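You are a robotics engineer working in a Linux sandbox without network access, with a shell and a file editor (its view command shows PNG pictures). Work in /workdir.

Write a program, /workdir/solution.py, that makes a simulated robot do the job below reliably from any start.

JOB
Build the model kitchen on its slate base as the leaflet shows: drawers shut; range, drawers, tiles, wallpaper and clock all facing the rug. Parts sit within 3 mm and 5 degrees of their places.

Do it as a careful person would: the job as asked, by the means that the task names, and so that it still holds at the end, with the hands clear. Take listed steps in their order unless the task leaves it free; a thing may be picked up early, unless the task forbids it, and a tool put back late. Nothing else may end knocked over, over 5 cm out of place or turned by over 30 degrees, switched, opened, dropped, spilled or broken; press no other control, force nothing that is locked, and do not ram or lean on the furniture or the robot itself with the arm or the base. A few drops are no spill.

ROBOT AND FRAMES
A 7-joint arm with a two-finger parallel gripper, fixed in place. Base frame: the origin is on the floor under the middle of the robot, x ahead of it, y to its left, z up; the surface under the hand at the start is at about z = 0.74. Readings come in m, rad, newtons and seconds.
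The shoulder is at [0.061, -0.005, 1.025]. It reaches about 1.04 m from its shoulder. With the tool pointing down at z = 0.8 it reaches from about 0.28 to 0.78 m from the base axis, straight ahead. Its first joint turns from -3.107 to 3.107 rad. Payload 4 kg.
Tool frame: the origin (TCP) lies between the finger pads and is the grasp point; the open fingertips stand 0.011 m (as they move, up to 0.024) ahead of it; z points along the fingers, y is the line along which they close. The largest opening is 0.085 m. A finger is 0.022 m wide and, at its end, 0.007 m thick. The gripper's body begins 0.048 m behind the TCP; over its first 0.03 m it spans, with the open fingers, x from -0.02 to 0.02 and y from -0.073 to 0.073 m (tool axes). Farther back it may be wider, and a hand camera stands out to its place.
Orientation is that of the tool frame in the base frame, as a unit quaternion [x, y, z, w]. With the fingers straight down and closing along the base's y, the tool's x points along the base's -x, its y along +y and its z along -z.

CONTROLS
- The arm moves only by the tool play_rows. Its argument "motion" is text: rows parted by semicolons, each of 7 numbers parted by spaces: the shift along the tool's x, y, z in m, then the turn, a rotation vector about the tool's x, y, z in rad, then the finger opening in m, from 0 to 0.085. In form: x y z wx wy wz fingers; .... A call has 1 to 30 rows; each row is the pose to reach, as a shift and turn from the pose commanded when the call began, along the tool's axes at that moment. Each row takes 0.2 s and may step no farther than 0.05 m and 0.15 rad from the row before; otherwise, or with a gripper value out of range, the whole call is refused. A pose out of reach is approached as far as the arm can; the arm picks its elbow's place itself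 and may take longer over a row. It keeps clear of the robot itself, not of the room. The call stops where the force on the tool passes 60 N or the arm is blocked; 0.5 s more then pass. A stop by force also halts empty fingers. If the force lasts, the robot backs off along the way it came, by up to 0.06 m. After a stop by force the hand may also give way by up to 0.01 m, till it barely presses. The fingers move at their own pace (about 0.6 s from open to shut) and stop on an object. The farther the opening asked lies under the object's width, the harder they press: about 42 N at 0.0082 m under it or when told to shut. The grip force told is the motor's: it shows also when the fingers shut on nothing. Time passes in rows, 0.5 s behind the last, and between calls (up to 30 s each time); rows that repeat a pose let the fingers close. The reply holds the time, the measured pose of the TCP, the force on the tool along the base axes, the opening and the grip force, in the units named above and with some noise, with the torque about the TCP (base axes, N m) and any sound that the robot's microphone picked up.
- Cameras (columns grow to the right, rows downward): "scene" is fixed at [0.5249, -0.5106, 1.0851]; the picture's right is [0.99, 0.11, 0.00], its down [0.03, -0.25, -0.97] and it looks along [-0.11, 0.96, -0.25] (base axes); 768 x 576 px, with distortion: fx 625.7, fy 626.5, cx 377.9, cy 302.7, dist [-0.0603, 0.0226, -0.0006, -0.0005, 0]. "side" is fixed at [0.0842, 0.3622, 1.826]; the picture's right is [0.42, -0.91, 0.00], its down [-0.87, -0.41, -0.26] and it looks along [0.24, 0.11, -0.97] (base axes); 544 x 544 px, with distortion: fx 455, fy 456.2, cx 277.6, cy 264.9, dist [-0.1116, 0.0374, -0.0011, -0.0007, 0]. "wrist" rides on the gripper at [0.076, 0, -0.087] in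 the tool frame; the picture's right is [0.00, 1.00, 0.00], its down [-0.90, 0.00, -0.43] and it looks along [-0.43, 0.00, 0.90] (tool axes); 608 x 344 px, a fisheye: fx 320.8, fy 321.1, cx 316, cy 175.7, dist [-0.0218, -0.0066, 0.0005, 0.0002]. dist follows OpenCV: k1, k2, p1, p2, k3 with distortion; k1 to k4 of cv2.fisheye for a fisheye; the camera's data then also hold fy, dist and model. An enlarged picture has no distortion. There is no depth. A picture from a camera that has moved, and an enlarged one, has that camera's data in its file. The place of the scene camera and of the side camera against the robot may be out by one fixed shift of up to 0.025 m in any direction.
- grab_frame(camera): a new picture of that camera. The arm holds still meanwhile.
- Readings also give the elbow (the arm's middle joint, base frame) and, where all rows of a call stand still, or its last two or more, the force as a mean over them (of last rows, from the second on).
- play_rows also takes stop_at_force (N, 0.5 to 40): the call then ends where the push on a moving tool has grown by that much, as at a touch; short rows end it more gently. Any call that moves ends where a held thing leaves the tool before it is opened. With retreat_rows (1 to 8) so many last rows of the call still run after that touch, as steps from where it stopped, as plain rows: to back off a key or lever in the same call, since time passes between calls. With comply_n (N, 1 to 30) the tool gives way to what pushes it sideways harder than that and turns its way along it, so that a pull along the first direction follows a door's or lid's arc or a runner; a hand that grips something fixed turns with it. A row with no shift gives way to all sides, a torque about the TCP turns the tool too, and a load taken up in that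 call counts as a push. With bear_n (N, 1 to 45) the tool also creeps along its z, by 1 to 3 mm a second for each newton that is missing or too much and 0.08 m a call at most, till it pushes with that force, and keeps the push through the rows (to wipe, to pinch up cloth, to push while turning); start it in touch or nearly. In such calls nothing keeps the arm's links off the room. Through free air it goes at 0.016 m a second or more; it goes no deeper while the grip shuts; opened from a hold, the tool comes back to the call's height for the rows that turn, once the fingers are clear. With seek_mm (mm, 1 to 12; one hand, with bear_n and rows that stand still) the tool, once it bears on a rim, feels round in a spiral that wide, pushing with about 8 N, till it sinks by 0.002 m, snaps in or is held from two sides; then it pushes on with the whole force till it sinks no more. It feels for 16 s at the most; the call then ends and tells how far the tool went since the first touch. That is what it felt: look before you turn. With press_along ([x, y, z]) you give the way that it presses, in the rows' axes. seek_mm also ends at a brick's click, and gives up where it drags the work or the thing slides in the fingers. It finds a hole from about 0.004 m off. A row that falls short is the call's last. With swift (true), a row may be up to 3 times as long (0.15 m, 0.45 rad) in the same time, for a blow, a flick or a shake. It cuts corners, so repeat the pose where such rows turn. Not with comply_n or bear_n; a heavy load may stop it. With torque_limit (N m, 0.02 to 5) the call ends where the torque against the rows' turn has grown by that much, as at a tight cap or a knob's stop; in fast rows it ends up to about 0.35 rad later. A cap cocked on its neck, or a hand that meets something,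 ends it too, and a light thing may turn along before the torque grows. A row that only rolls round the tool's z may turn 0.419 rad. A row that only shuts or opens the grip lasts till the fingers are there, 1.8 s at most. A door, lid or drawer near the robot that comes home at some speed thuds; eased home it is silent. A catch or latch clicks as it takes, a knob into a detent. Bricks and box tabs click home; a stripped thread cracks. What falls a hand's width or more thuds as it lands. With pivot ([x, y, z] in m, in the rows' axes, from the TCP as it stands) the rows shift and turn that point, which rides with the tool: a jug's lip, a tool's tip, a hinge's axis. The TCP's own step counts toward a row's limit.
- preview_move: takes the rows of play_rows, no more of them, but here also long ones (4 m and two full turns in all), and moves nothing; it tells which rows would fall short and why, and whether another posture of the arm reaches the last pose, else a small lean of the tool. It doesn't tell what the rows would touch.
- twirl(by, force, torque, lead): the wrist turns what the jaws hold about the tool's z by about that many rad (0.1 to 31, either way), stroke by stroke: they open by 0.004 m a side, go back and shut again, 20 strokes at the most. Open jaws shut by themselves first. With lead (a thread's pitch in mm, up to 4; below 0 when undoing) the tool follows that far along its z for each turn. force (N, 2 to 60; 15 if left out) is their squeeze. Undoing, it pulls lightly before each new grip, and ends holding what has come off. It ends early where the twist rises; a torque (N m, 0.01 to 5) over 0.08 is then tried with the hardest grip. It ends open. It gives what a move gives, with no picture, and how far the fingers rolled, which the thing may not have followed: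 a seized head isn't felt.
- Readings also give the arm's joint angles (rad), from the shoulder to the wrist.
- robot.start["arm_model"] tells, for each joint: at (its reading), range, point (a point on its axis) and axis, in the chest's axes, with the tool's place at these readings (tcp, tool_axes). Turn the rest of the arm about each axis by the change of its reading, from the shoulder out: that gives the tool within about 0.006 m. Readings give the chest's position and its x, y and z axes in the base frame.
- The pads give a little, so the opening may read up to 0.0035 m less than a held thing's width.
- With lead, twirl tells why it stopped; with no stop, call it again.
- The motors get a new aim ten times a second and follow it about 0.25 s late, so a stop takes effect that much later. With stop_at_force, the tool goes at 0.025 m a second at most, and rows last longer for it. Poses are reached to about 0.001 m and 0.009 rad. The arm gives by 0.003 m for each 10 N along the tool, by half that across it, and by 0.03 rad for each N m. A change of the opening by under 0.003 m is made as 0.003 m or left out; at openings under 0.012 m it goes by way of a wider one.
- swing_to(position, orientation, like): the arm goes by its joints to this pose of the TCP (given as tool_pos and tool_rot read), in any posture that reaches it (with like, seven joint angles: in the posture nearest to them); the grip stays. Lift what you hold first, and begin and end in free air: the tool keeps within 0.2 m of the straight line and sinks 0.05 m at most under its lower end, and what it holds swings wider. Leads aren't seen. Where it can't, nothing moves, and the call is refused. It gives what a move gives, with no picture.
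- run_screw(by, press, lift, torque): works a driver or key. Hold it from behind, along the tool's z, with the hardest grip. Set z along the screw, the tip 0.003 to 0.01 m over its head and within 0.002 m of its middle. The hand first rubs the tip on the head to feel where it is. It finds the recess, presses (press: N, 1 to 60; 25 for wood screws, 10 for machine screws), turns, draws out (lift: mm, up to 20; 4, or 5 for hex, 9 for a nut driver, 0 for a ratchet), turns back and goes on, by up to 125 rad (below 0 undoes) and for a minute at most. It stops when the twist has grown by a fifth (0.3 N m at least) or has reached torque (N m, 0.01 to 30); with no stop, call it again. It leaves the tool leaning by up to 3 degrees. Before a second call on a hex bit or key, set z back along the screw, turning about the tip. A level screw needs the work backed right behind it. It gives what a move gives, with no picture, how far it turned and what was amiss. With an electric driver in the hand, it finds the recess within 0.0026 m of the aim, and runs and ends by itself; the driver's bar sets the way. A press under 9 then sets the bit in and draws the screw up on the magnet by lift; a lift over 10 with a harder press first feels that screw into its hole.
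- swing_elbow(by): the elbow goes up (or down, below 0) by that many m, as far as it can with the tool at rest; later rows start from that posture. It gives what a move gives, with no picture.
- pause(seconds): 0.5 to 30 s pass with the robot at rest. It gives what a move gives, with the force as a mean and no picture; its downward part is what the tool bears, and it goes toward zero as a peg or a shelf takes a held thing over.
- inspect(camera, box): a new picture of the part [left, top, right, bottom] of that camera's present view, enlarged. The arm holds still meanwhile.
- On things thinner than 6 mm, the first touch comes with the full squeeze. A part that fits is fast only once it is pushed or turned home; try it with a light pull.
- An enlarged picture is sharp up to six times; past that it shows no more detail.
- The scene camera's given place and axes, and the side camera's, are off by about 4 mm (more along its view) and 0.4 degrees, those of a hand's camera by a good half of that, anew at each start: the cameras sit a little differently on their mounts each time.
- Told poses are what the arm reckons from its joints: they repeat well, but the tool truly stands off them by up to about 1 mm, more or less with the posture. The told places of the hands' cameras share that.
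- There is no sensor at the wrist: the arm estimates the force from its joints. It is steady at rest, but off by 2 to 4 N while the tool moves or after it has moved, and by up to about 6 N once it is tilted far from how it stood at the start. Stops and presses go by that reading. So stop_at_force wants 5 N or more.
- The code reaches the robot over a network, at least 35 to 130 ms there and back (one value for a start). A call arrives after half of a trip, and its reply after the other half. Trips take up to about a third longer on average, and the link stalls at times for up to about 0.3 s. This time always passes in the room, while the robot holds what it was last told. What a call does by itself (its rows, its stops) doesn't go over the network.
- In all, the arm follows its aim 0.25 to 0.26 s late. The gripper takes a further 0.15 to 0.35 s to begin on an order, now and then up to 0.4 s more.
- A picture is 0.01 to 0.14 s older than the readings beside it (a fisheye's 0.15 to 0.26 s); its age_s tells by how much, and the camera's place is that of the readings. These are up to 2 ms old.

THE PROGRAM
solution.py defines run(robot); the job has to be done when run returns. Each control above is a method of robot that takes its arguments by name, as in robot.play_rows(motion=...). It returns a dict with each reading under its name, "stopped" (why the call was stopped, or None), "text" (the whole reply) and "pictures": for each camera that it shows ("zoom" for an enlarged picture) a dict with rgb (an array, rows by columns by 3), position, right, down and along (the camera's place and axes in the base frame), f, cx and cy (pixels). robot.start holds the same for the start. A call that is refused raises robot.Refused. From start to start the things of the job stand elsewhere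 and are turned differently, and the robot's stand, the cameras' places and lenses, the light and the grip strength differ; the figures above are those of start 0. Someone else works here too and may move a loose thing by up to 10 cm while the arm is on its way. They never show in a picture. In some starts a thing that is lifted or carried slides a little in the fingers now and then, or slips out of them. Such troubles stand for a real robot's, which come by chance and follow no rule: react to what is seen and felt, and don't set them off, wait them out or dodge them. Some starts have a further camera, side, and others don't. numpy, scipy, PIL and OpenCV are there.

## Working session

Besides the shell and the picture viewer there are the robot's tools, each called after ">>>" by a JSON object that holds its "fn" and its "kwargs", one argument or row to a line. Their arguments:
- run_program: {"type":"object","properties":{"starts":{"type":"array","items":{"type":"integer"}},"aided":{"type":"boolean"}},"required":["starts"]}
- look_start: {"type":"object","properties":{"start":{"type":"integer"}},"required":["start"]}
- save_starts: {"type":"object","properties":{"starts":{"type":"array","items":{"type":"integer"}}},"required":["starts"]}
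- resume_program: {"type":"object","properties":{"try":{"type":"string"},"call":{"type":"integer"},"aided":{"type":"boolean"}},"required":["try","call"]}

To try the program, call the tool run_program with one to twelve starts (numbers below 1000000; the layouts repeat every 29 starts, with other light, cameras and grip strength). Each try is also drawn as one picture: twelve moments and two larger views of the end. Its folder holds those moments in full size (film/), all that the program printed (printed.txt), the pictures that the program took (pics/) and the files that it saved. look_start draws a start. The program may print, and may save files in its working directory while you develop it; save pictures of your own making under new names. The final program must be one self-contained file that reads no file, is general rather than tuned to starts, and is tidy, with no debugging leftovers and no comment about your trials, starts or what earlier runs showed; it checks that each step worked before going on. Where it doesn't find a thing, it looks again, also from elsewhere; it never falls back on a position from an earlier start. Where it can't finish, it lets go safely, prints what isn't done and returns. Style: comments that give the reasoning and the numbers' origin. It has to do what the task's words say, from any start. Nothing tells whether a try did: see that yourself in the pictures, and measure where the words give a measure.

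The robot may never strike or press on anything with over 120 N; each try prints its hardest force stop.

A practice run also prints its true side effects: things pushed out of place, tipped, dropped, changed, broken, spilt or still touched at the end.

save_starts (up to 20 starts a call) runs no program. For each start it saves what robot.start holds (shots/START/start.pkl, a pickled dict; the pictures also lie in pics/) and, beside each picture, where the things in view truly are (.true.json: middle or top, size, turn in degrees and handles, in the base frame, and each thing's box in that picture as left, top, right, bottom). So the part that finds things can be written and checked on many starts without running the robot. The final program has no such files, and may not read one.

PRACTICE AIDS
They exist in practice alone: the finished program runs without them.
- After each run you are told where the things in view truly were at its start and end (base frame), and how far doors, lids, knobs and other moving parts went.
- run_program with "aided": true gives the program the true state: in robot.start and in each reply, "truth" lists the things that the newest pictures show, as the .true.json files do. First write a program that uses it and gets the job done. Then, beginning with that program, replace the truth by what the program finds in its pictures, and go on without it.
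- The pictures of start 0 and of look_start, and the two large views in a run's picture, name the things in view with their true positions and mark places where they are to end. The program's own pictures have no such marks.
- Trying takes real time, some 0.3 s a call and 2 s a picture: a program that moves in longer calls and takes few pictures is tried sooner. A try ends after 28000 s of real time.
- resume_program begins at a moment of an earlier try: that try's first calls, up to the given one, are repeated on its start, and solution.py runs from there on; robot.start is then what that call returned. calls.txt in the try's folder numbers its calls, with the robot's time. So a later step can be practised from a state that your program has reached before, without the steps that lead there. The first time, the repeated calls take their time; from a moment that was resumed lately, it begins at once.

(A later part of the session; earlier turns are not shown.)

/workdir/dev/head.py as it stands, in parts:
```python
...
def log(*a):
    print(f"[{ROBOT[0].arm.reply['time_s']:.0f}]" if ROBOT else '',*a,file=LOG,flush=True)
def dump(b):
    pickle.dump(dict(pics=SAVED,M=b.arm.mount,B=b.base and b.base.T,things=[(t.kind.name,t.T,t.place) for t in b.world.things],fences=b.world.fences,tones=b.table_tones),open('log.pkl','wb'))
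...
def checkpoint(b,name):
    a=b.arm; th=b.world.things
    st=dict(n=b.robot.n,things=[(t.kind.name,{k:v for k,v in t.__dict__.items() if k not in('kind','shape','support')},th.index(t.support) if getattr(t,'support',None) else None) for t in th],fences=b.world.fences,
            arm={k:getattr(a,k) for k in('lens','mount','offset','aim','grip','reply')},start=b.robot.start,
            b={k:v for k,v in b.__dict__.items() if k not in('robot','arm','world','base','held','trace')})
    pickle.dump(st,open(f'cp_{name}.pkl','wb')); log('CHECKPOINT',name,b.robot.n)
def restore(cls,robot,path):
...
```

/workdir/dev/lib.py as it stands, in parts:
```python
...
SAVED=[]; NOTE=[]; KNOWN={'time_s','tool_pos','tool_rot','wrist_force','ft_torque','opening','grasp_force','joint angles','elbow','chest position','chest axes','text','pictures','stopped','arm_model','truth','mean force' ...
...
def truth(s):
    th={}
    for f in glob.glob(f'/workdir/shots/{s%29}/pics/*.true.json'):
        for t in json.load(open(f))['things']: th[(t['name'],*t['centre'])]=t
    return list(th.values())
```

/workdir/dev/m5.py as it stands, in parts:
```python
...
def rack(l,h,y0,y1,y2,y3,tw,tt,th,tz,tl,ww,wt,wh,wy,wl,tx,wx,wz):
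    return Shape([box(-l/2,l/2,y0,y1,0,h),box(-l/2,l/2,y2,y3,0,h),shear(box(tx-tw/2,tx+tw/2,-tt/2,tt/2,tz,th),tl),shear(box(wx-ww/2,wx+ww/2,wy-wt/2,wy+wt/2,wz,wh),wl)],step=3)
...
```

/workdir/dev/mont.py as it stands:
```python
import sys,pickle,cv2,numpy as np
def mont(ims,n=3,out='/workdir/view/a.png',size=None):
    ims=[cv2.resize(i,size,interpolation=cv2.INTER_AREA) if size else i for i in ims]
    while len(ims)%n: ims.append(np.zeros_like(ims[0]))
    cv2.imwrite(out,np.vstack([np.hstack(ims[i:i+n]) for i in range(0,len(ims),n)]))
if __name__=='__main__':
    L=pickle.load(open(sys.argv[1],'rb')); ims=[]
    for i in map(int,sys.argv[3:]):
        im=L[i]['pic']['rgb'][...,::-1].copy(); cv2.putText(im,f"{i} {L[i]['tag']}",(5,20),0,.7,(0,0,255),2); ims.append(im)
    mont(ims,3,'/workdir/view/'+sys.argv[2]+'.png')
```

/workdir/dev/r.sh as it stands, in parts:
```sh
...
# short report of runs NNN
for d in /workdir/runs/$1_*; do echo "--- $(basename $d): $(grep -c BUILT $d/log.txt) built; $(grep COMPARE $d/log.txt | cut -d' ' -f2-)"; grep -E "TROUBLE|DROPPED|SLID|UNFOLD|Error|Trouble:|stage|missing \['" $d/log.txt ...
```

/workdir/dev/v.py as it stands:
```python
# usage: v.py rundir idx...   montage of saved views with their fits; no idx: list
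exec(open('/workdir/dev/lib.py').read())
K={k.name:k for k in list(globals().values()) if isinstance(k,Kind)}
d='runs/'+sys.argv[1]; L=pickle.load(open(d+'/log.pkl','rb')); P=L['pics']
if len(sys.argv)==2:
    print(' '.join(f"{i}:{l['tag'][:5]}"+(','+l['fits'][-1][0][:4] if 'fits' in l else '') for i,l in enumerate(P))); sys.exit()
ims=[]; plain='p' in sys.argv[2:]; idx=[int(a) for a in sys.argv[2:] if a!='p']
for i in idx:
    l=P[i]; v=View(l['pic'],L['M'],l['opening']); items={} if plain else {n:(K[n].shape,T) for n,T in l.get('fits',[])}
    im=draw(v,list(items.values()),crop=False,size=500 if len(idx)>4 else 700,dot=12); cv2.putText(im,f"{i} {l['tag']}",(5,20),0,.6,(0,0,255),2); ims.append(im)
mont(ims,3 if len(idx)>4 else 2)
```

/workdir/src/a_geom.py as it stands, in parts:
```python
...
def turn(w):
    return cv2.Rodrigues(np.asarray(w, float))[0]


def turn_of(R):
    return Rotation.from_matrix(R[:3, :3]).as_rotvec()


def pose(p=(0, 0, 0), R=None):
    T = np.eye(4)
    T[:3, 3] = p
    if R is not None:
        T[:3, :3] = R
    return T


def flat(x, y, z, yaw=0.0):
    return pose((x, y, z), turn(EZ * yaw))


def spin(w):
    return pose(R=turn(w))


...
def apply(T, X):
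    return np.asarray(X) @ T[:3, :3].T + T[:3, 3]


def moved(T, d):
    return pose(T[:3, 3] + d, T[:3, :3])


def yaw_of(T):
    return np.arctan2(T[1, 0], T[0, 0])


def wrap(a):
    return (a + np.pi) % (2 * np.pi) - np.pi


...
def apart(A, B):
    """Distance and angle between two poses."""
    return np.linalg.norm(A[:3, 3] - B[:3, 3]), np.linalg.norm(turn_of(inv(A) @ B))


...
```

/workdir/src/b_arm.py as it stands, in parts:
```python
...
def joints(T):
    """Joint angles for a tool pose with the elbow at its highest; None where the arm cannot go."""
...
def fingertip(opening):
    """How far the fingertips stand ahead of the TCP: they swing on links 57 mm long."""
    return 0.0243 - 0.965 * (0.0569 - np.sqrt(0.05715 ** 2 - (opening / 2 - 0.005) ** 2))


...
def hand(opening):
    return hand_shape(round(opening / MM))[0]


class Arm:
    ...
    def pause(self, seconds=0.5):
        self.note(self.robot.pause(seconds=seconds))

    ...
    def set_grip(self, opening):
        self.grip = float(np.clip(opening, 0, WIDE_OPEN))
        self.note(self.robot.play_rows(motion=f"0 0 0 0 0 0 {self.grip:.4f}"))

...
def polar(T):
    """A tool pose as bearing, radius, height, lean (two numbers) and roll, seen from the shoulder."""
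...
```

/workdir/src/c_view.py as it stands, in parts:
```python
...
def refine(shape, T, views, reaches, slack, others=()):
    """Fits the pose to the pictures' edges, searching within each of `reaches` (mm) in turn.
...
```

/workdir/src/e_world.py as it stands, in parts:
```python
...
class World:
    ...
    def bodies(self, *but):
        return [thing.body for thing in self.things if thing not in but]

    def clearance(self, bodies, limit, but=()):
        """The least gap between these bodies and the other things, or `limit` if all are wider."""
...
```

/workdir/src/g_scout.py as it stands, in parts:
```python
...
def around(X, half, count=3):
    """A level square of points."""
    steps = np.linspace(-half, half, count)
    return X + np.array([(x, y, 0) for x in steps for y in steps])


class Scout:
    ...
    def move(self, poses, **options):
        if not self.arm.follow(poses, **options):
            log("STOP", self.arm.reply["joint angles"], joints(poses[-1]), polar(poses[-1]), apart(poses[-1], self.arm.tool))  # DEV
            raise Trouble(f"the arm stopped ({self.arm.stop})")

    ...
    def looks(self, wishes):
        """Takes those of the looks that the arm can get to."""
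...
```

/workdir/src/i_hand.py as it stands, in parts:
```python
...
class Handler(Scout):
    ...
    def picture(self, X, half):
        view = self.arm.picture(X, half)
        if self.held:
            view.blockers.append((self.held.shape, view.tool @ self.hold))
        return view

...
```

```bash
cd /workdir && grep -B24 -A22 "missed its pegs" runs/023_start3/log.txt | cut -c1-160; echo; grep -A32 "=== 11" runs/023_start0/log.txt | cut -c1-160
```

```text
[298] CHECKPOINT stock 180
[298] === 0 carcass
[306]   REPLY out of reach, approached as far as the arm can row 1
[309]   REPLY out of reach, approached as far as the arm can row 1
[310]   fit#1 carcass 0.83 1035 [ 0.12 -0.21 -0.  ] 0.0
[310]   fit#1 carcass 0.60 1041 [ 0.09 -0.18 -0.  ] 0.1
[310]   fit#1 carcass 0.16 466 [-0.38  0.48  0.  ] 0.3
[310]   fit#1 nut 0.59 147 [ 0.23 -0.64  0.  ] -0.0
[310] plan carcass 0.08 [ 0.    0.   62.44] [ 0.  0. -1.] 0.078 0.07
[315]   fit#2 carcass 0.91 339 [-0.21  0.25 -0.  ] -0.0
[315]   fit#2 carcass 0.92 339 [-0.37  0.2  -0.46] -0.1
[317]   fit#3 carcass 0.91 341 [-0.02 -0.12  0.  ] 0.0
[317]   fit#3 carcass 0.91 680 [ 0.01 -0.05  0.06] 0.0
[320]   fit#4 carcass 0.85 345 [-0.03 -0.3   0.  ] 0.1
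[320]   fit#4 carcass 0.88 1025 [ 0.05 -0.07  0.08] 0.0
[322]   gripped 57.9 58.0 29.9 [-0.53  2.38  0.74]
[322]   fit#5 carcass 0.82 310 [-0.02 -0.36  0.  ] 0.0
[330]   held#6 0.73
[331]   fit#7 base 0.89 1971 [-0.02 -0.05  0.35] -0.0
[333]   held#8 0.76
[334]   fit#9 base 0.87 3565 [ 0.14 -0.02 -0.05] -0.0
[336]   held#10 0.74
[338]   fit#11 base 0.89 5000 [-0.   -0.01 -0.02] -0.0
[340]   lowered [0.81 0.99 6.64] [ 0.32 -1.33 13.45]
[340] TROUBLE the carcass missed its pegs
[352]   held#12 0.79
[354]   held#13 0.80
[357]   lowered [ 0.21 -0.33 -0.58] [0.95 1.4  1.7 ]
[363]   fit#15 carcass 0.89 681 [ 0.3  -0.52 -0.76] -0.0
[365] === 0 carcass
[369]   REPLY out of reach, approached as far as the arm can row 1
[369]   elbow 0.499 [0.63, 0.55, 0.36, 1.73, -0.098, 0.677, -0.935]
[374]   REPLY out of reach, approached as far as the arm can row 1
[374]   elbow 0.78 [0.846, 0.459, 0.424, 2.033, 0.365, 0.302, -2.429]
[382]   fit#17 carcass 0.81 1043 [ 0.08  0.23 -0.  ] 0.1
[382]   fit#17 carcass 0.60 1044 [ 0.18  0.28 -0.  ] 0.2
[382]   fit#17 drawer 0.72 828 [-0.31 -0.06 -0.  ] -0.3
[382]   fit#17 scone board 0.70 178 [-0.34  0.02 -0.  ] 0.0
[382]   fit#17 plant 0.70 95 [-0.11  0.02 -0.  ] 0.0
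[382] plan carcass 0.02 [ 0.    0.   62.44] [ 0.  0. -1.] 0.078 0.07
[386]   REPLY out of reach, approached as far as the arm can row 1
[386]   elbow -0.435 [0.091, 0.731, -0.332, 1.356, 0.251, 1.094, -0.183]
[387]   fit#18 carcass 0.83 339 [ 0.19  0.1  -0.  ] -0.1
[387]   fit#18 carcass 0.92 339 [-0.11  0.02 -1.01] -0.1
[390]   fit#19 carcass 0.87 341 [-0.09 -0.03  0.  ] 0.1
[390]   fit#19 carcass 0.90 680 [0.06 0.02 0.25] 0.0
[393]   fit#20 carcass 0.84 345 [ 0.   -0.28 -0.  ] -0.0

[1038] === 11 scone board
[1052]   REPLY out of reach, approached as far as the arm can row 1
[1055]   REPLY out of reach, approached as far as the arm can row 1
[1056]   fit#195 scone board 0.95 274 [ 0.64  0.38 -0.  ] 0.0
[1056]   fit#195 clock 0.80 392 [-0.05  0.01  0.  ] -0.1
[1056] plan scone board 0.58 [ 0.    0.   25.11] [ 0.  0. -1.] 0.054000000000000006 0.046
[1064]   fit#196 scone board 0.95 150 [ 0.08 -0.2  -0.  ] -0.0
[1064]   fit#196 scone board 0.95 152 [-0.02 -0.25 -0.31] -0.0
[1066]   fit#197 scone board 0.95 130 [ 0.07  0.   -0.  ] -0.0
[1066]   fit#197 scone board 0.95 282 [-0.04 -0.03 -0.19] -0.0
[1068]   fit#198 scone board 0.96 122 [-0.    0.48 -0.  ] -0.0
[1068]   fit#198 scone board 0.89 406 [-0.08  0.04 -0.21] -0.0
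[1072]   gripped 33.6 34.0 41.3 [-0.34 -0.4  -1.2 ]
[1072]   fit#199 scone board 0.90 107 [-0.58  1.09  0.  ] -0.0
[1080]   REPLY out of reach, approached as far as the arm can row 1
[1080]   elbow -0.492 [0.789, 0.74, -0.396, 1.166, 0.276, 1.285, 0.922]
[1081]   held#200 0.90
[1082]   fit#201 range 0.69 232 [0.77 0.69 0.29] -0.1
[1085]   held#202 0.88
[1086]   fit#203 range 0.57 442 [-0.17 -0.16 -0.33] -0.4
[1088]   held#204 0.88
[1089]   fit#205 range 0.67 451 [-1.91  2.02  3.41] 0.4
[1091]   lowered [0.19 0.06 0.87] [-0.13 -2.91  2.84]
[1096]   fit#207 scone board 0.64 202 [-0.32  1.43  1.11] 0.0
[1096] BUILT 11 scone board [-3.5   1.47  5.8 ] -0.3
[1096] CHECKPOINT 11 928
[1096] === 12 hotplate lid
[1103]   REPLY out of reach, approached as far as the arm can row 1
[1103]   elbow -0.431 [1.204, 0.86, -0.307, 1.077, 0.347, 1.288, 1.03]
[1117]   fit#209 hotplate lid 0.63 340 [-0.37  0.64 -0.  ] 0.0
[1117]   fit#209 hotplate lid 0.78 203 [ 1.09 -0.16 -0.  ] 0.0
[1117] plan hotplate lid 0.51 [ 0.   0.  25.4] [ 0.  0. -1.] 0.051000000000000004 0.043
[1124]   fit#210 hotplate lid 0.90 169 [-0.53  0.3  -0.  ] 0.0
```

View /workdir/runs/023_start2/film.png

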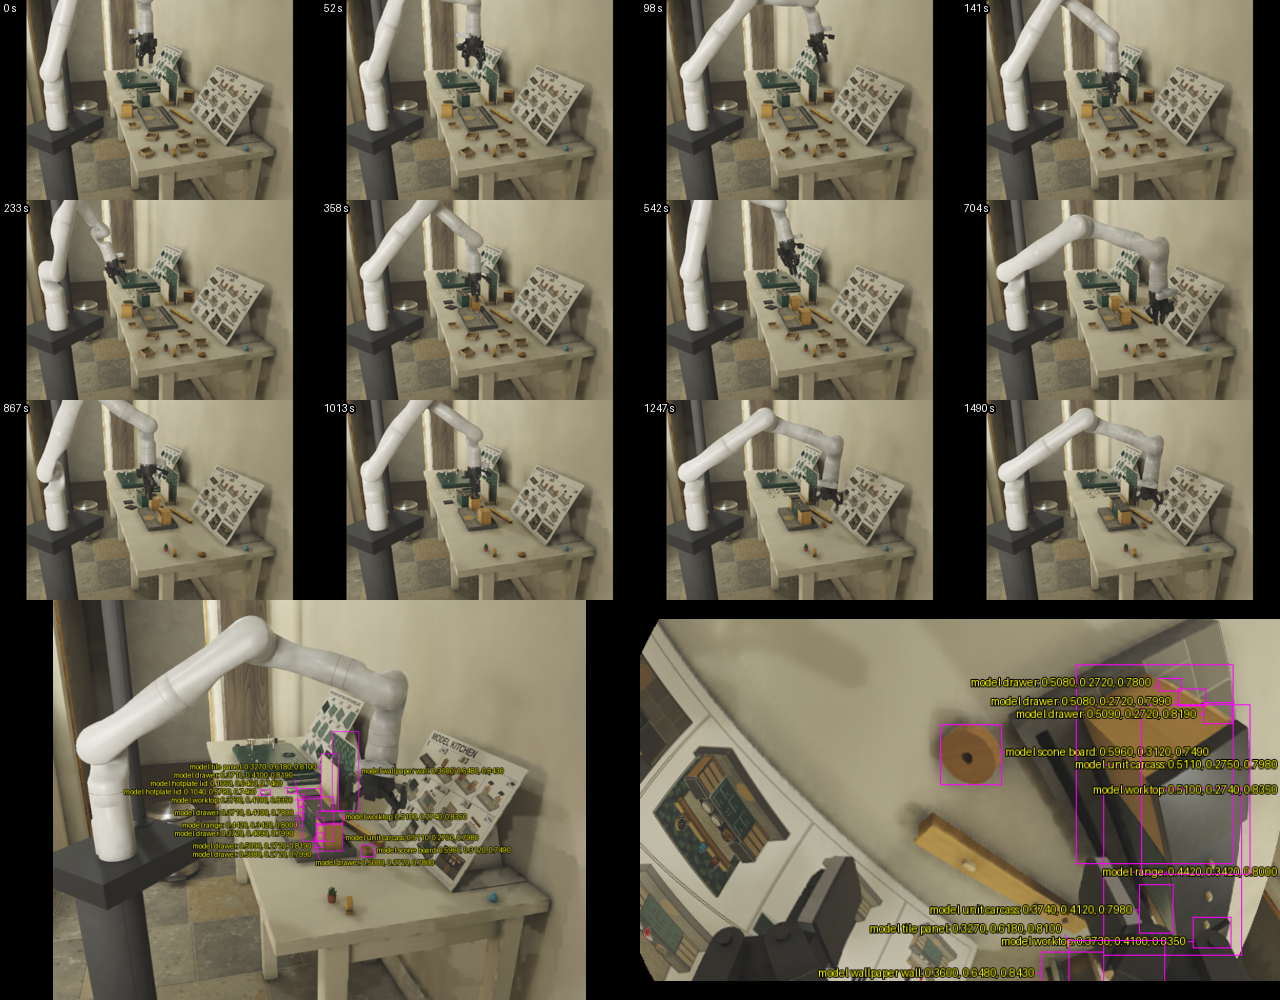

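```bash
cd /workdir && grep "CHECKPOINT 13" runs/023_start[03]/log.txt
cat > dev/l1.py <<'E'
exec(open('/workdir/dev/lib.py').read())
for s in range(29):
    T={t['name']:t for t in truth(s)}
    out=[]
    for n,H in (('model tile panel',.136),('model wallpaper wall',.201)):
        t=T[n]; c=np.array(t['centre']); yaw=t['yaw']*DEG
        P=flat(c[0],c[1],TABLE+H,yaw)
        if P[:3,1]@(c-SHOULDER)<0: P=P@spin(EZ*np.pi)
        best=[]
        for side in (1,-1):
            off=(0.035 if H<.2 else 0.065)*side
            for th in range(0,50):
                R=turn(EX*th*DEG)@np.c_[side*EX,-side*EY,-EZ]
                G=pose(np.array([off,0,-0.015])-R[:,2]*0.024,R)
                if all(joints(moved(P@G,d)) is not None for d in (EZ*0.02,0*EZ,-(P@G)[:3,2]*0.04)): break
            best.append(th)
        out.append(f"r={polar(P)[1]:.2f} face={np.degrees(wrap(yaw_of(P)+np.pi/2-polar(P)[0])):.0f} lean={best}")
    print(s,*out)
E
python3 dev/l1.py 2>&1 | tail -30
```

```text
runs/023_start0/log.txt:[1210] CHECKPOINT 13 1027
runs/023_start3/log.txt:[1306] CHECKPOINT 13 1086
0 r=0.81 face=-6 lean=[19, 20] r=0.85 face=-6 lean=[29, 32]
1 r=0.59 face=-13 lean=[0, 0] r=0.64 face=-12 lean=[0, 0]
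2 r=0.67 face=-24 lean=[0, 0] r=0.71 face=-22 lean=[4, 13]
3 r=0.75 face=-16 lean=[8, 12] r=0.79 face=-15 lean=[18, 25]
4 r=0.72 face=-18 lean=[3, 6] r=0.76 face=-17 lean=[12, 19]
5 r=0.68 face=-24 lean=[0, 1] r=0.72 face=-22 lean=[5, 14]
6 r=0.79 face=-11 lean=[16, 18] r=0.84 face=-10 lean=[26, 30]
7 r=0.70 face=-31 lean=[0, 5] r=0.74 face=-29 lean=[7, 20]
8 r=0.77 face=-16 lean=[12, 16] r=0.81 face=-15 lean=[21, 28]
9 r=0.74 face=-29 lean=[6, 13] r=0.78 face=-27 lean=[14, 27]
10 r=0.60 face=-35 lean=[0, 0] r=0.64 face=-33 lean=[0, 2]
11 r=0.78 face=-34 lean=[13, 22] r=0.82 face=-32 lean=[21, 38]
12 r=0.70 face=-19 lean=[0, 4] r=0.74 face=-18 lean=[9, 17]
13 r=0.71 face=-26 lean=[2, 7] r=0.75 face=-24 lean=[10, 21]
14 r=0.78 face=-40 lean=[14, 26] r=0.81 face=-38 lean=[21, 44]
15 r=0.58 face=-22 lean=[0, 0] r=0.62 face=-20 lean=[0, 0]
16 r=0.81 face=-28 lean=[18, 26] r=0.85 face=-27 lean=[26, 41]
17 r=0.76 face=-48 lean=[10, 25] r=0.79 face=-46 lean=[16, 46]
18 r=0.77 face=-37 lean=[12, 23] r=0.81 face=-35 lean=[20, 39]
19 r=0.67 face=-35 lean=[0, 0] r=0.70 face=-33 lean=[1, 14]
20 r=0.64 face=-28 lean=[0, 0] r=0.68 face=-26 lean=[0, 8]
21 r=0.77 face=-22 lean=[12, 17] r=0.81 face=-21 lean=[21, 30]
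22 r=0.78 face=-31 lean=[13, 21] r=0.82 face=-29 lean=[21, 36]
23 r=0.60 face=-1 lean=[0, 0] r=0.65 face=-1 lean=[0, 0]
24 r=0.61 face=-19 lean=[0, 0] r=0.65 face=-18 lean=[0, 2]
25 r=0.75 face=-17 lean=[8, 12] r=0.79 face=-16 lean=[17, 24]
26 r=0.71 face=-24 lean=[1, 6] r=0.75 face=-23 lean=[10, 20]
27 r=0.72 face=-32 lean=[3, 10] r=0.76 face=-30 lean=[11, 25]
28 r=0.82 face=-17 lean=[21, 26] r=0.87 face=-17 lean=[30, 39]
```

```bash
cd /workdir && cat > solution.py <<'E'
exec(open('/workdir/dev/head.py').read())
def snap(b,name,X,half=0.16,cam='scene'):
    p=b.robot.start['pictures'][cam]; d=X-p['position']; z=d@p['along']
    u=np.array([d@p['right'],d@p['down']])/z*p['f']+[p['cx'],p['cy']]; s=half/z*p['f']; W=np.array(p['rgb'].shape[1::-1])
    u=np.clip(u,s,W-s); r=b.robot.inspect(camera=cam,box=[int(v) for v in (*(u-s),*(u+s))])
    cv2.imwrite(f'my_{name}.png',r['pictures']['zoom']['rgb'][...,::-1])
def jam(kind,side,x,depth,lean):
    t,H=kind.shape.hi[1]*2,kind.shape.hi[2]
    R=turn(EX*lean)@np.c_[side*EX,-side*EY,-EZ]; n=turn(EX*lean)@EY; g=np.cos(lean)*t+np.sin(lean)*depth
    return pose(np.array([x,-t/2,H-depth])+n*g/2-R[:,2]*fingertip(g),R),g
def run(robot):
    b=restore(Builder,robot,'023_start3/cp_13.pkl'); a=b.arm
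    try:
        t=b.world.all(TILES)[0]; w=b.world.all(WALL)[0]; rack=b.world.all(RACK)[0]
        a.grip=WIDE_OPEN; a.tag='panel'
        X=apply(t.T,(0,0,0.1))
        views=b.looks((around(X,0.04),0.3,EZ-0.9*t.T[:3,1]+s*t.T[:3,0],0.15,[t]) for s in (-0.5,0.5))
        for th in (t,w,rack):
            f=refine(th.shape,th.T,views,(4,3,2,1.5,1,1),(.004,.004,.002,.03,.002,.03),b.world.bodies(th))
            D=inv(th.T)@f.T; log(th.kind.name,f.share,D[:3,3]/MM,turn_of(D)/DEG,f.T[2,3]); th.T=f.T
            for k in (-1,-2): SAVED[k].setdefault('fits',[]).append((th.kind.name,f.T))
        lean=17*DEG
        G,g=jam(TILES,1,0.035,0.016,lean); T=t.T@G; a.grip=g+0.009
        log('clear',b.world.clearance([(hand(a.grip),T)],0.02,[t]),g,joints(T))
        b.go(moved(T,-T[:3,2]*0.05))
        a.picture(apply(t.T,(0.035,0,0.12)),0.08); SAVED[-1]['fits']=[(TILES.name,t.T)]
        b.move([T],stride=0.01,stop_at_force=TOUCH); a.picture(apply(t.T,(0.035,0,0.12)),0.08); SAVED[-1]['fits']=[(TILES.name,t.T)]
        log('before',a.force); snap(b,'0',X)
        a.set_grip(0); a.picture(apply(t.T,(0.035,0,0.12)),0.08); SAVED[-1]['fits']=[(TILES.name,t.T),(RACK.name,rack.T)]
        log('closed',a.opening,a.reply['grasp_force'],a.force,a.reply['ft_torque'],apart(a.tool,a.aim)); snap(b,'1',X)
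        for k,(up,al) in enumerate([(0.008,1),(0.014,4),(0.0165,9),(0.018,13),(0.022,17),(0.04,17)]):
            P=moved(t.T@spin(EX*al*DEG),EZ*up); U=pose(apply(P,G[:3,3]+0)+(T[:3,:3]-P[:3,:3]@G[:3,:3])@(EZ*0.016)*-1,T[:3,:3])
            b.move([U],stride=0.004,pressing=True); a.pause()
            log(up,al,a.opening,a.reply['grasp_force'],a.force,a.reply['ft_torque'],apart(a.tool,a.aim),a.reply.get('heard')); snap(b,str(k+2),X)
        a.picture(); a.picture(apply(a.tool,(0.06,0,0.06)),0.05)
        checkpoint(b,'tile')
    except Exception: log(traceback.format_exc())
    dump(b)
E
```

```text
(no output)
```

>>> {"fn": "resume_program", "kwargs": {
  "try": "023_start3",
  "call": 1086
}}

```text
start 3: the program ran to its end; ended at 1347 s after 41 calls; force stops 0; side effects: km tiles is still touched; km wall is still touched; picture: runs/024_start3/film.png
truly, at the start (base frame, m): model range middle [0.244, 0.611, 0.778], turned -45.0 degrees; model hotplate lid middle [0.191, 0.514, 0.746], turned -107.0 degrees; model hotplate lid middle [0.177, 0.712, 0.746], turned 141.0 degrees; model scone board middle [0.68, 0.162, 0.749], turned 16.0 degrees; model unit carcass middle [0.036, 0.625, 0.776], turned -74.0 degrees; model worktop middle [0.086, 0.473, 0.744], turned -25.0 degrees; model drawer middle [0.41, 0.183, 0.749], turned 11.0 degrees; model drawer middle [0.495, 0.206, 0.749], turned -40.0 degrees; model drawer middle [0.337, 0.234, 0.749], turned 124.0 degrees; model unit carcass middle [0.141, 0.601, 0.776], turned 173.0 degrees; model worktop middle [0.182, 0.398, 0.744], turned -64.0 degrees; model drawer middle [0.478, 0.127, 0.749], turned -53.0 degrees; model drawer middle [0.548, 0.043, 0.749], turned -128.0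 degrees; model drawer middle [0.576, 0.248, 0.749], turned -169.0 degrees; model tile panel middle [0.302, 0.709, 0.81], turned -35.0 degrees; model wallpaper wall middle [0.328, 0.746, 0.843], turned -35.0 degrees
truly, at the end (base frame, m): model range middle [0.371, 0.412, 0.8], turned -45.0 degrees; model hotplate lid middle [0.375, 0.408, 0.84], turned -107.0 degrees; model hotplate lid middle [0.403, 0.381, 0.84], turned 51.0 degrees; model scone board middle [0.341, 0.443, 0.843], turned 121.0 degrees; model unit carcass middle [0.304, 0.483, 0.798], turned -45.0 degrees; model worktop middle [0.302, 0.482, 0.835], turned -45.0 degrees; model drawer middle [0.438, 0.342, 0.78], turned -45.0 degrees; model drawer middle [0.3, 0.479, 0.819], turned -45.0 degrees; model drawer middle [0.437, 0.342, 0.819], turned -45.0 degrees; model unit carcass middle [0.441, 0.346, 0.798], turned -45.0 degrees; model worktop middle [0.439, 0.344, 0.835], turned -45.0 degrees; model drawer middle [0.437, 0.342, 0.799], turned -45.0 degrees; model drawer middle [0.301, 0.48, 0.78], turned -45.0 degrees; model drawer middle [0.301, 0.48, 0.799], turned -45.0 degrees; model tile panel middle [0.29, 0.691, 0.845], turned -35.0 degrees; model wallpaper wall middle [0.312, 0.722, 0.882], turned -35.0 degrees
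```

```bash
cd /workdir && cat runs/024_start3/log.txt | sed 's/np.float64//g; s/array//g' | cut -c1-200; python3 - <<'E'
import cv2,sys
sys.path.insert(0,'dev')
from mont import mont
mont([cv2.resize(cv2.imread(f'runs/024_start3/my_{k}.png'),(500,500)) for k in (0,1,3,4,6,7)],3)
E
```

```text
[1321] tile panel 0.8066029400136008 [ 0.66  0.66 -1.11] [-0.1  -0.04 -0.04] 0.743893120299863
[1321] wallpaper wall 0.7701253540337244 [ 0.91  1.04 -1.18] [0.29 0.03 0.14] 0.7437931062704939
[1321] rack 0.8127893460152548 [ 0.39  0.43 -0.84] [-0.35  0.03  0.02] 0.7391579081205665
[1321] clear 0.009213177330277201 0.010415775811342003 [ 1.23  0.96  0.    0.88  0.09  1.02 -1.87]
[1328] before [0.02 1.79 0.08]
[1330] closed 0.0081 36.6 [-0.54  1.89  0.57] [-0.42, 0.31, -0.08] ((0.0022268401090392927), (0.012135272773603288))
[1333] 0.008 1 0.0063 36.0 [ 0.13  3.49 -4.68] [-0.64, -0.01, -0.27] ((0.0022260615413491266), (0.010664376341819576)) None
[1335] 0.014 4 0.0063 36.0 [ 2.37  1.8  -5.5 ] [-0.39, 0.39, -0.11] ((0.001623708820464411), (0.00385048513338689)) None
[1338] 0.0165 9 0.0063 36.2 [ 2.42  1.12 -6.34] [-0.15, 0.36, 0.05] ((0.0017344088396966223), (0.0038504851333868873)) None
[1340] 0.018 13 0.006 36.1 [ 2.11  0.97 -5.16] [-0.14, 0.41, -0.06] ((0.0018478789273277771), (0.0038504851333867416)) None
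[1342] 0.022 17 0.006 36.1 [ 1.19  1.83 -4.6 ] [-0.37, 0.42, -0.12] ((0.0013361925292090676), (0.0038504851333868613)) None
[1345] 0.04 17 0.006 36.4 [ 1.31  3.73 -6.53] [-0.65, 0.31, -0.17] ((0.0020845924553999713), (0.0038504851333867416)) None
[1347] CHECKPOINT tile 1127
```

View /workdir/view/a.png

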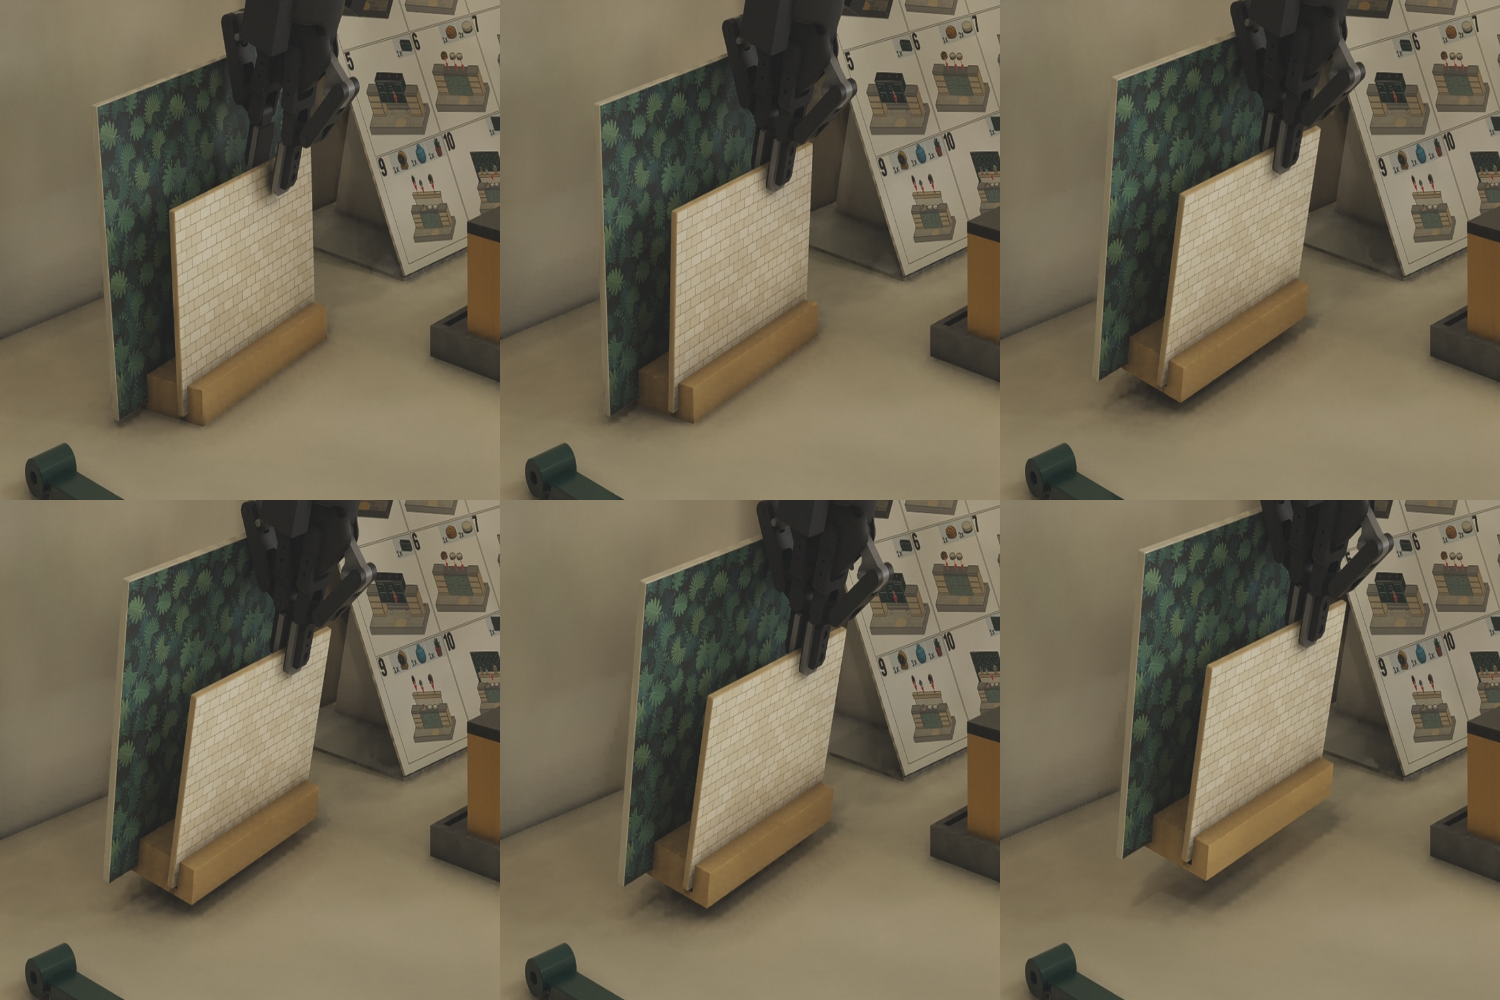

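```bash
cd /workdir
python3 - <<'E'
s=open('/workdir/solution.py').read()
i=s.index('def snap'); j=s.index('def run')
open('/workdir/dev/head.py','a').write(s[i:s.index('def jam')])
s=s[:i]+s[s.index('def jam'):]
s=s.replace("G,g=jam(TILES,1,0.035,0.016,lean)","G,g=jam(TILES,1,0.035,0.008,lean)").replace("a.set_grip(0);","a.set_grip(0.004);").replace("log(th.kind.name,f.share,D[:3,3]/MM,turn_of(D)/DEG,f.T[2,3]); th.T=f.T","log(th.kind.name,f.share,D[:3,3]/MM,turn_of(D)/DEG,f.T[2,3]); th.T=moved(f.T,EZ*(th.T[2,3]-f.T[2,3])*0.5)")
k=s.index("        for k,(up,al)"); m=s.index("        a.picture(); a.pic")
s=s[:k]+'''        for k,(up,al) in enumerate([(0.008,1),(0.016,2),(0.023,2)]):
            U=moved(T,EZ*up-t.T[:3,1]*al*MM)
            b.move([U],stride=0.004,pressing=True); a.pause()
            log(up,al,a.opening,a.reply['grasp_force'],a.force,a.reply['ft_torque'],apart(a.tool,a.aim),a.reply.get('heard')); snap(b,str(k+2),X)
'''+s[m:]
open('/workdir/solution.py','w').write(s)
E
cat > dev/my.py <<'E'
import cv2,sys,glob
sys.path.insert(0,'/workdir/dev')
from mont import mont
n=sys.argv[2:]; s=500 if len(n)>4 else 700
mont([cv2.resize(cv2.imread(f'/workdir/runs/{sys.argv[1]}/my_{k}.png'),(s,s),interpolation=cv2.INTER_AREA) for k in n],3 if len(n)>4 else 2)
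E
cat > dev/l.sh <<'E'
#!/bin/bash
sed 's/np.float64//g; s/array//g' /workdir/runs/$1/log.txt | grep -v "REPLY out of reach\|  elbow\|  sides\|  rivals" | cut -c1-${2:-170}
E
chmod +x dev/l.sh
```

```text
(no output)
```

>>> {"fn": "resume_program", "kwargs": {
  "try": "023_start3",
  "call": 1086
}}

```text
start 3: the program ran to its end; ended at 1339 s after 32 calls; force stops 0; side effects: km tiles is still touched; picture: runs/025_start3/film.png
truly, at the start (base frame, m): model range middle [0.244, 0.611, 0.778], turned -45.0 degrees; model hotplate lid middle [0.191, 0.514, 0.746], turned -107.0 degrees; model hotplate lid middle [0.177, 0.712, 0.746], turned 141.0 degrees; model scone board middle [0.68, 0.162, 0.749], turned 16.0 degrees; model unit carcass middle [0.036, 0.625, 0.776], turned -74.0 degrees; model worktop middle [0.086, 0.473, 0.744], turned -25.0 degrees; model drawer middle [0.41, 0.183, 0.749], turned 11.0 degrees; model drawer middle [0.495, 0.206, 0.749], turned -40.0 degrees; model drawer middle [0.337, 0.234, 0.749], turned 124.0 degrees; model unit carcass middle [0.141, 0.601, 0.776], turned 173.0 degrees; model worktop middle [0.182, 0.398, 0.744], turned -64.0 degrees; model drawer middle [0.478, 0.127, 0.749], turned -53.0 degrees; model drawer middle [0.548, 0.043, 0.749], turned -128.0 degrees; model drawer middle [0.576, 0.248, 0.749], turned -169.0 degrees; model tile panel middle [0.302, 0.709, 0.81], turned -35.0 degrees; model wallpaper wall middle [0.328, 0.746, 0.843], turned -35.0 degrees
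truly, at the end (base frame, m): model range middle [0.371, 0.412, 0.8], turned -45.0 degrees; model hotplate lid middle [0.375, 0.408, 0.84], turned -107.0 degrees; model hotplate lid middle [0.403, 0.381, 0.84], turned 51.0 degrees; model scone board middle [0.341, 0.443, 0.843], turned 121.0 degrees; model unit carcass middle [0.304, 0.483, 0.798], turned -45.0 degrees; model worktop middle [0.302, 0.482, 0.835], turned -45.0 degrees; model drawer middle [0.438, 0.342, 0.78], turned -45.0 degrees; model drawer middle [0.3, 0.479, 0.819], turned -45.0 degrees; model drawer middle [0.437, 0.342, 0.819], turned -45.0 degrees; model unit carcass middle [0.441, 0.346, 0.798], turned -45.0 degrees; model worktop middle [0.439, 0.344, 0.835], turned -45.0 degrees; model drawer middle [0.437, 0.342, 0.799], turned -45.0 degrees; model drawer middle [0.301, 0.48, 0.78], turned -45.0 degrees; model drawer middle [0.301, 0.48, 0.799], turned -45.0 degrees; model tile panel middle [0.308, 0.717, 0.834], turned -35.0 degrees; model wallpaper wall middle [0.326, 0.744, 0.843], turned -35.0 degrees
```

```bash
cd /workdir && dev/l.sh 025_start3; python3 dev/my.py 025_start3 0 1 3 4; cp view/a.png view/b.png; python3 dev/v.py 025_start3 2 3 4 5 6 p
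```

```text
[1320] tile panel 0.7481006649313288 [ 0.84  0.46 -0.98] [-0.07 -0.02 -0.12] 0.7440157685652297
[1320] wallpaper wall 0.7798179331843424 [ 1.2   0.87 -1.07] [0.29 0.02 0.11] 0.7439058504981626
[1320] rack 0.7253461860971756 [ 0.54  0.32 -0.81] [-0.32  0.01  0.04] 0.7391895978749136
[1320] clear 0.011774592805117303 0.008076802173560108 [ 1.23  0.95  0.    0.87  0.09  1.03 -1.87]
[1327] before [1.28 2.51 0.54]
[1330] closed 0.0072 32.3 [0.89 1.61 1.2 ] [-0.35, 0.32, 0.03] ((0.0018737036666639497), (0.0016849977035186586))
[1332] 0.008 1 0.0072 32.2 [ 0.82  1.25 -2.84] [-0.32, 0.3, -0.21] ((0.0019145952250786838), (0.006163312344205782)) None
[1334] 0.016 2 0.0069 31.5 [ 2.68  3.04 -1.53] [-0.49, 0.57, -0.16] ((0.001776355514971224), (0.004727243877122591)) None
[1337] 0.023 2 0.0063 31.3 [ 2.55  2.99 -2.31] [-0.17, 0.37, -0.18] ((0.001397567862217808), (0.003961204936462487)) None
[1339] CHECKPOINT tile 1118
```

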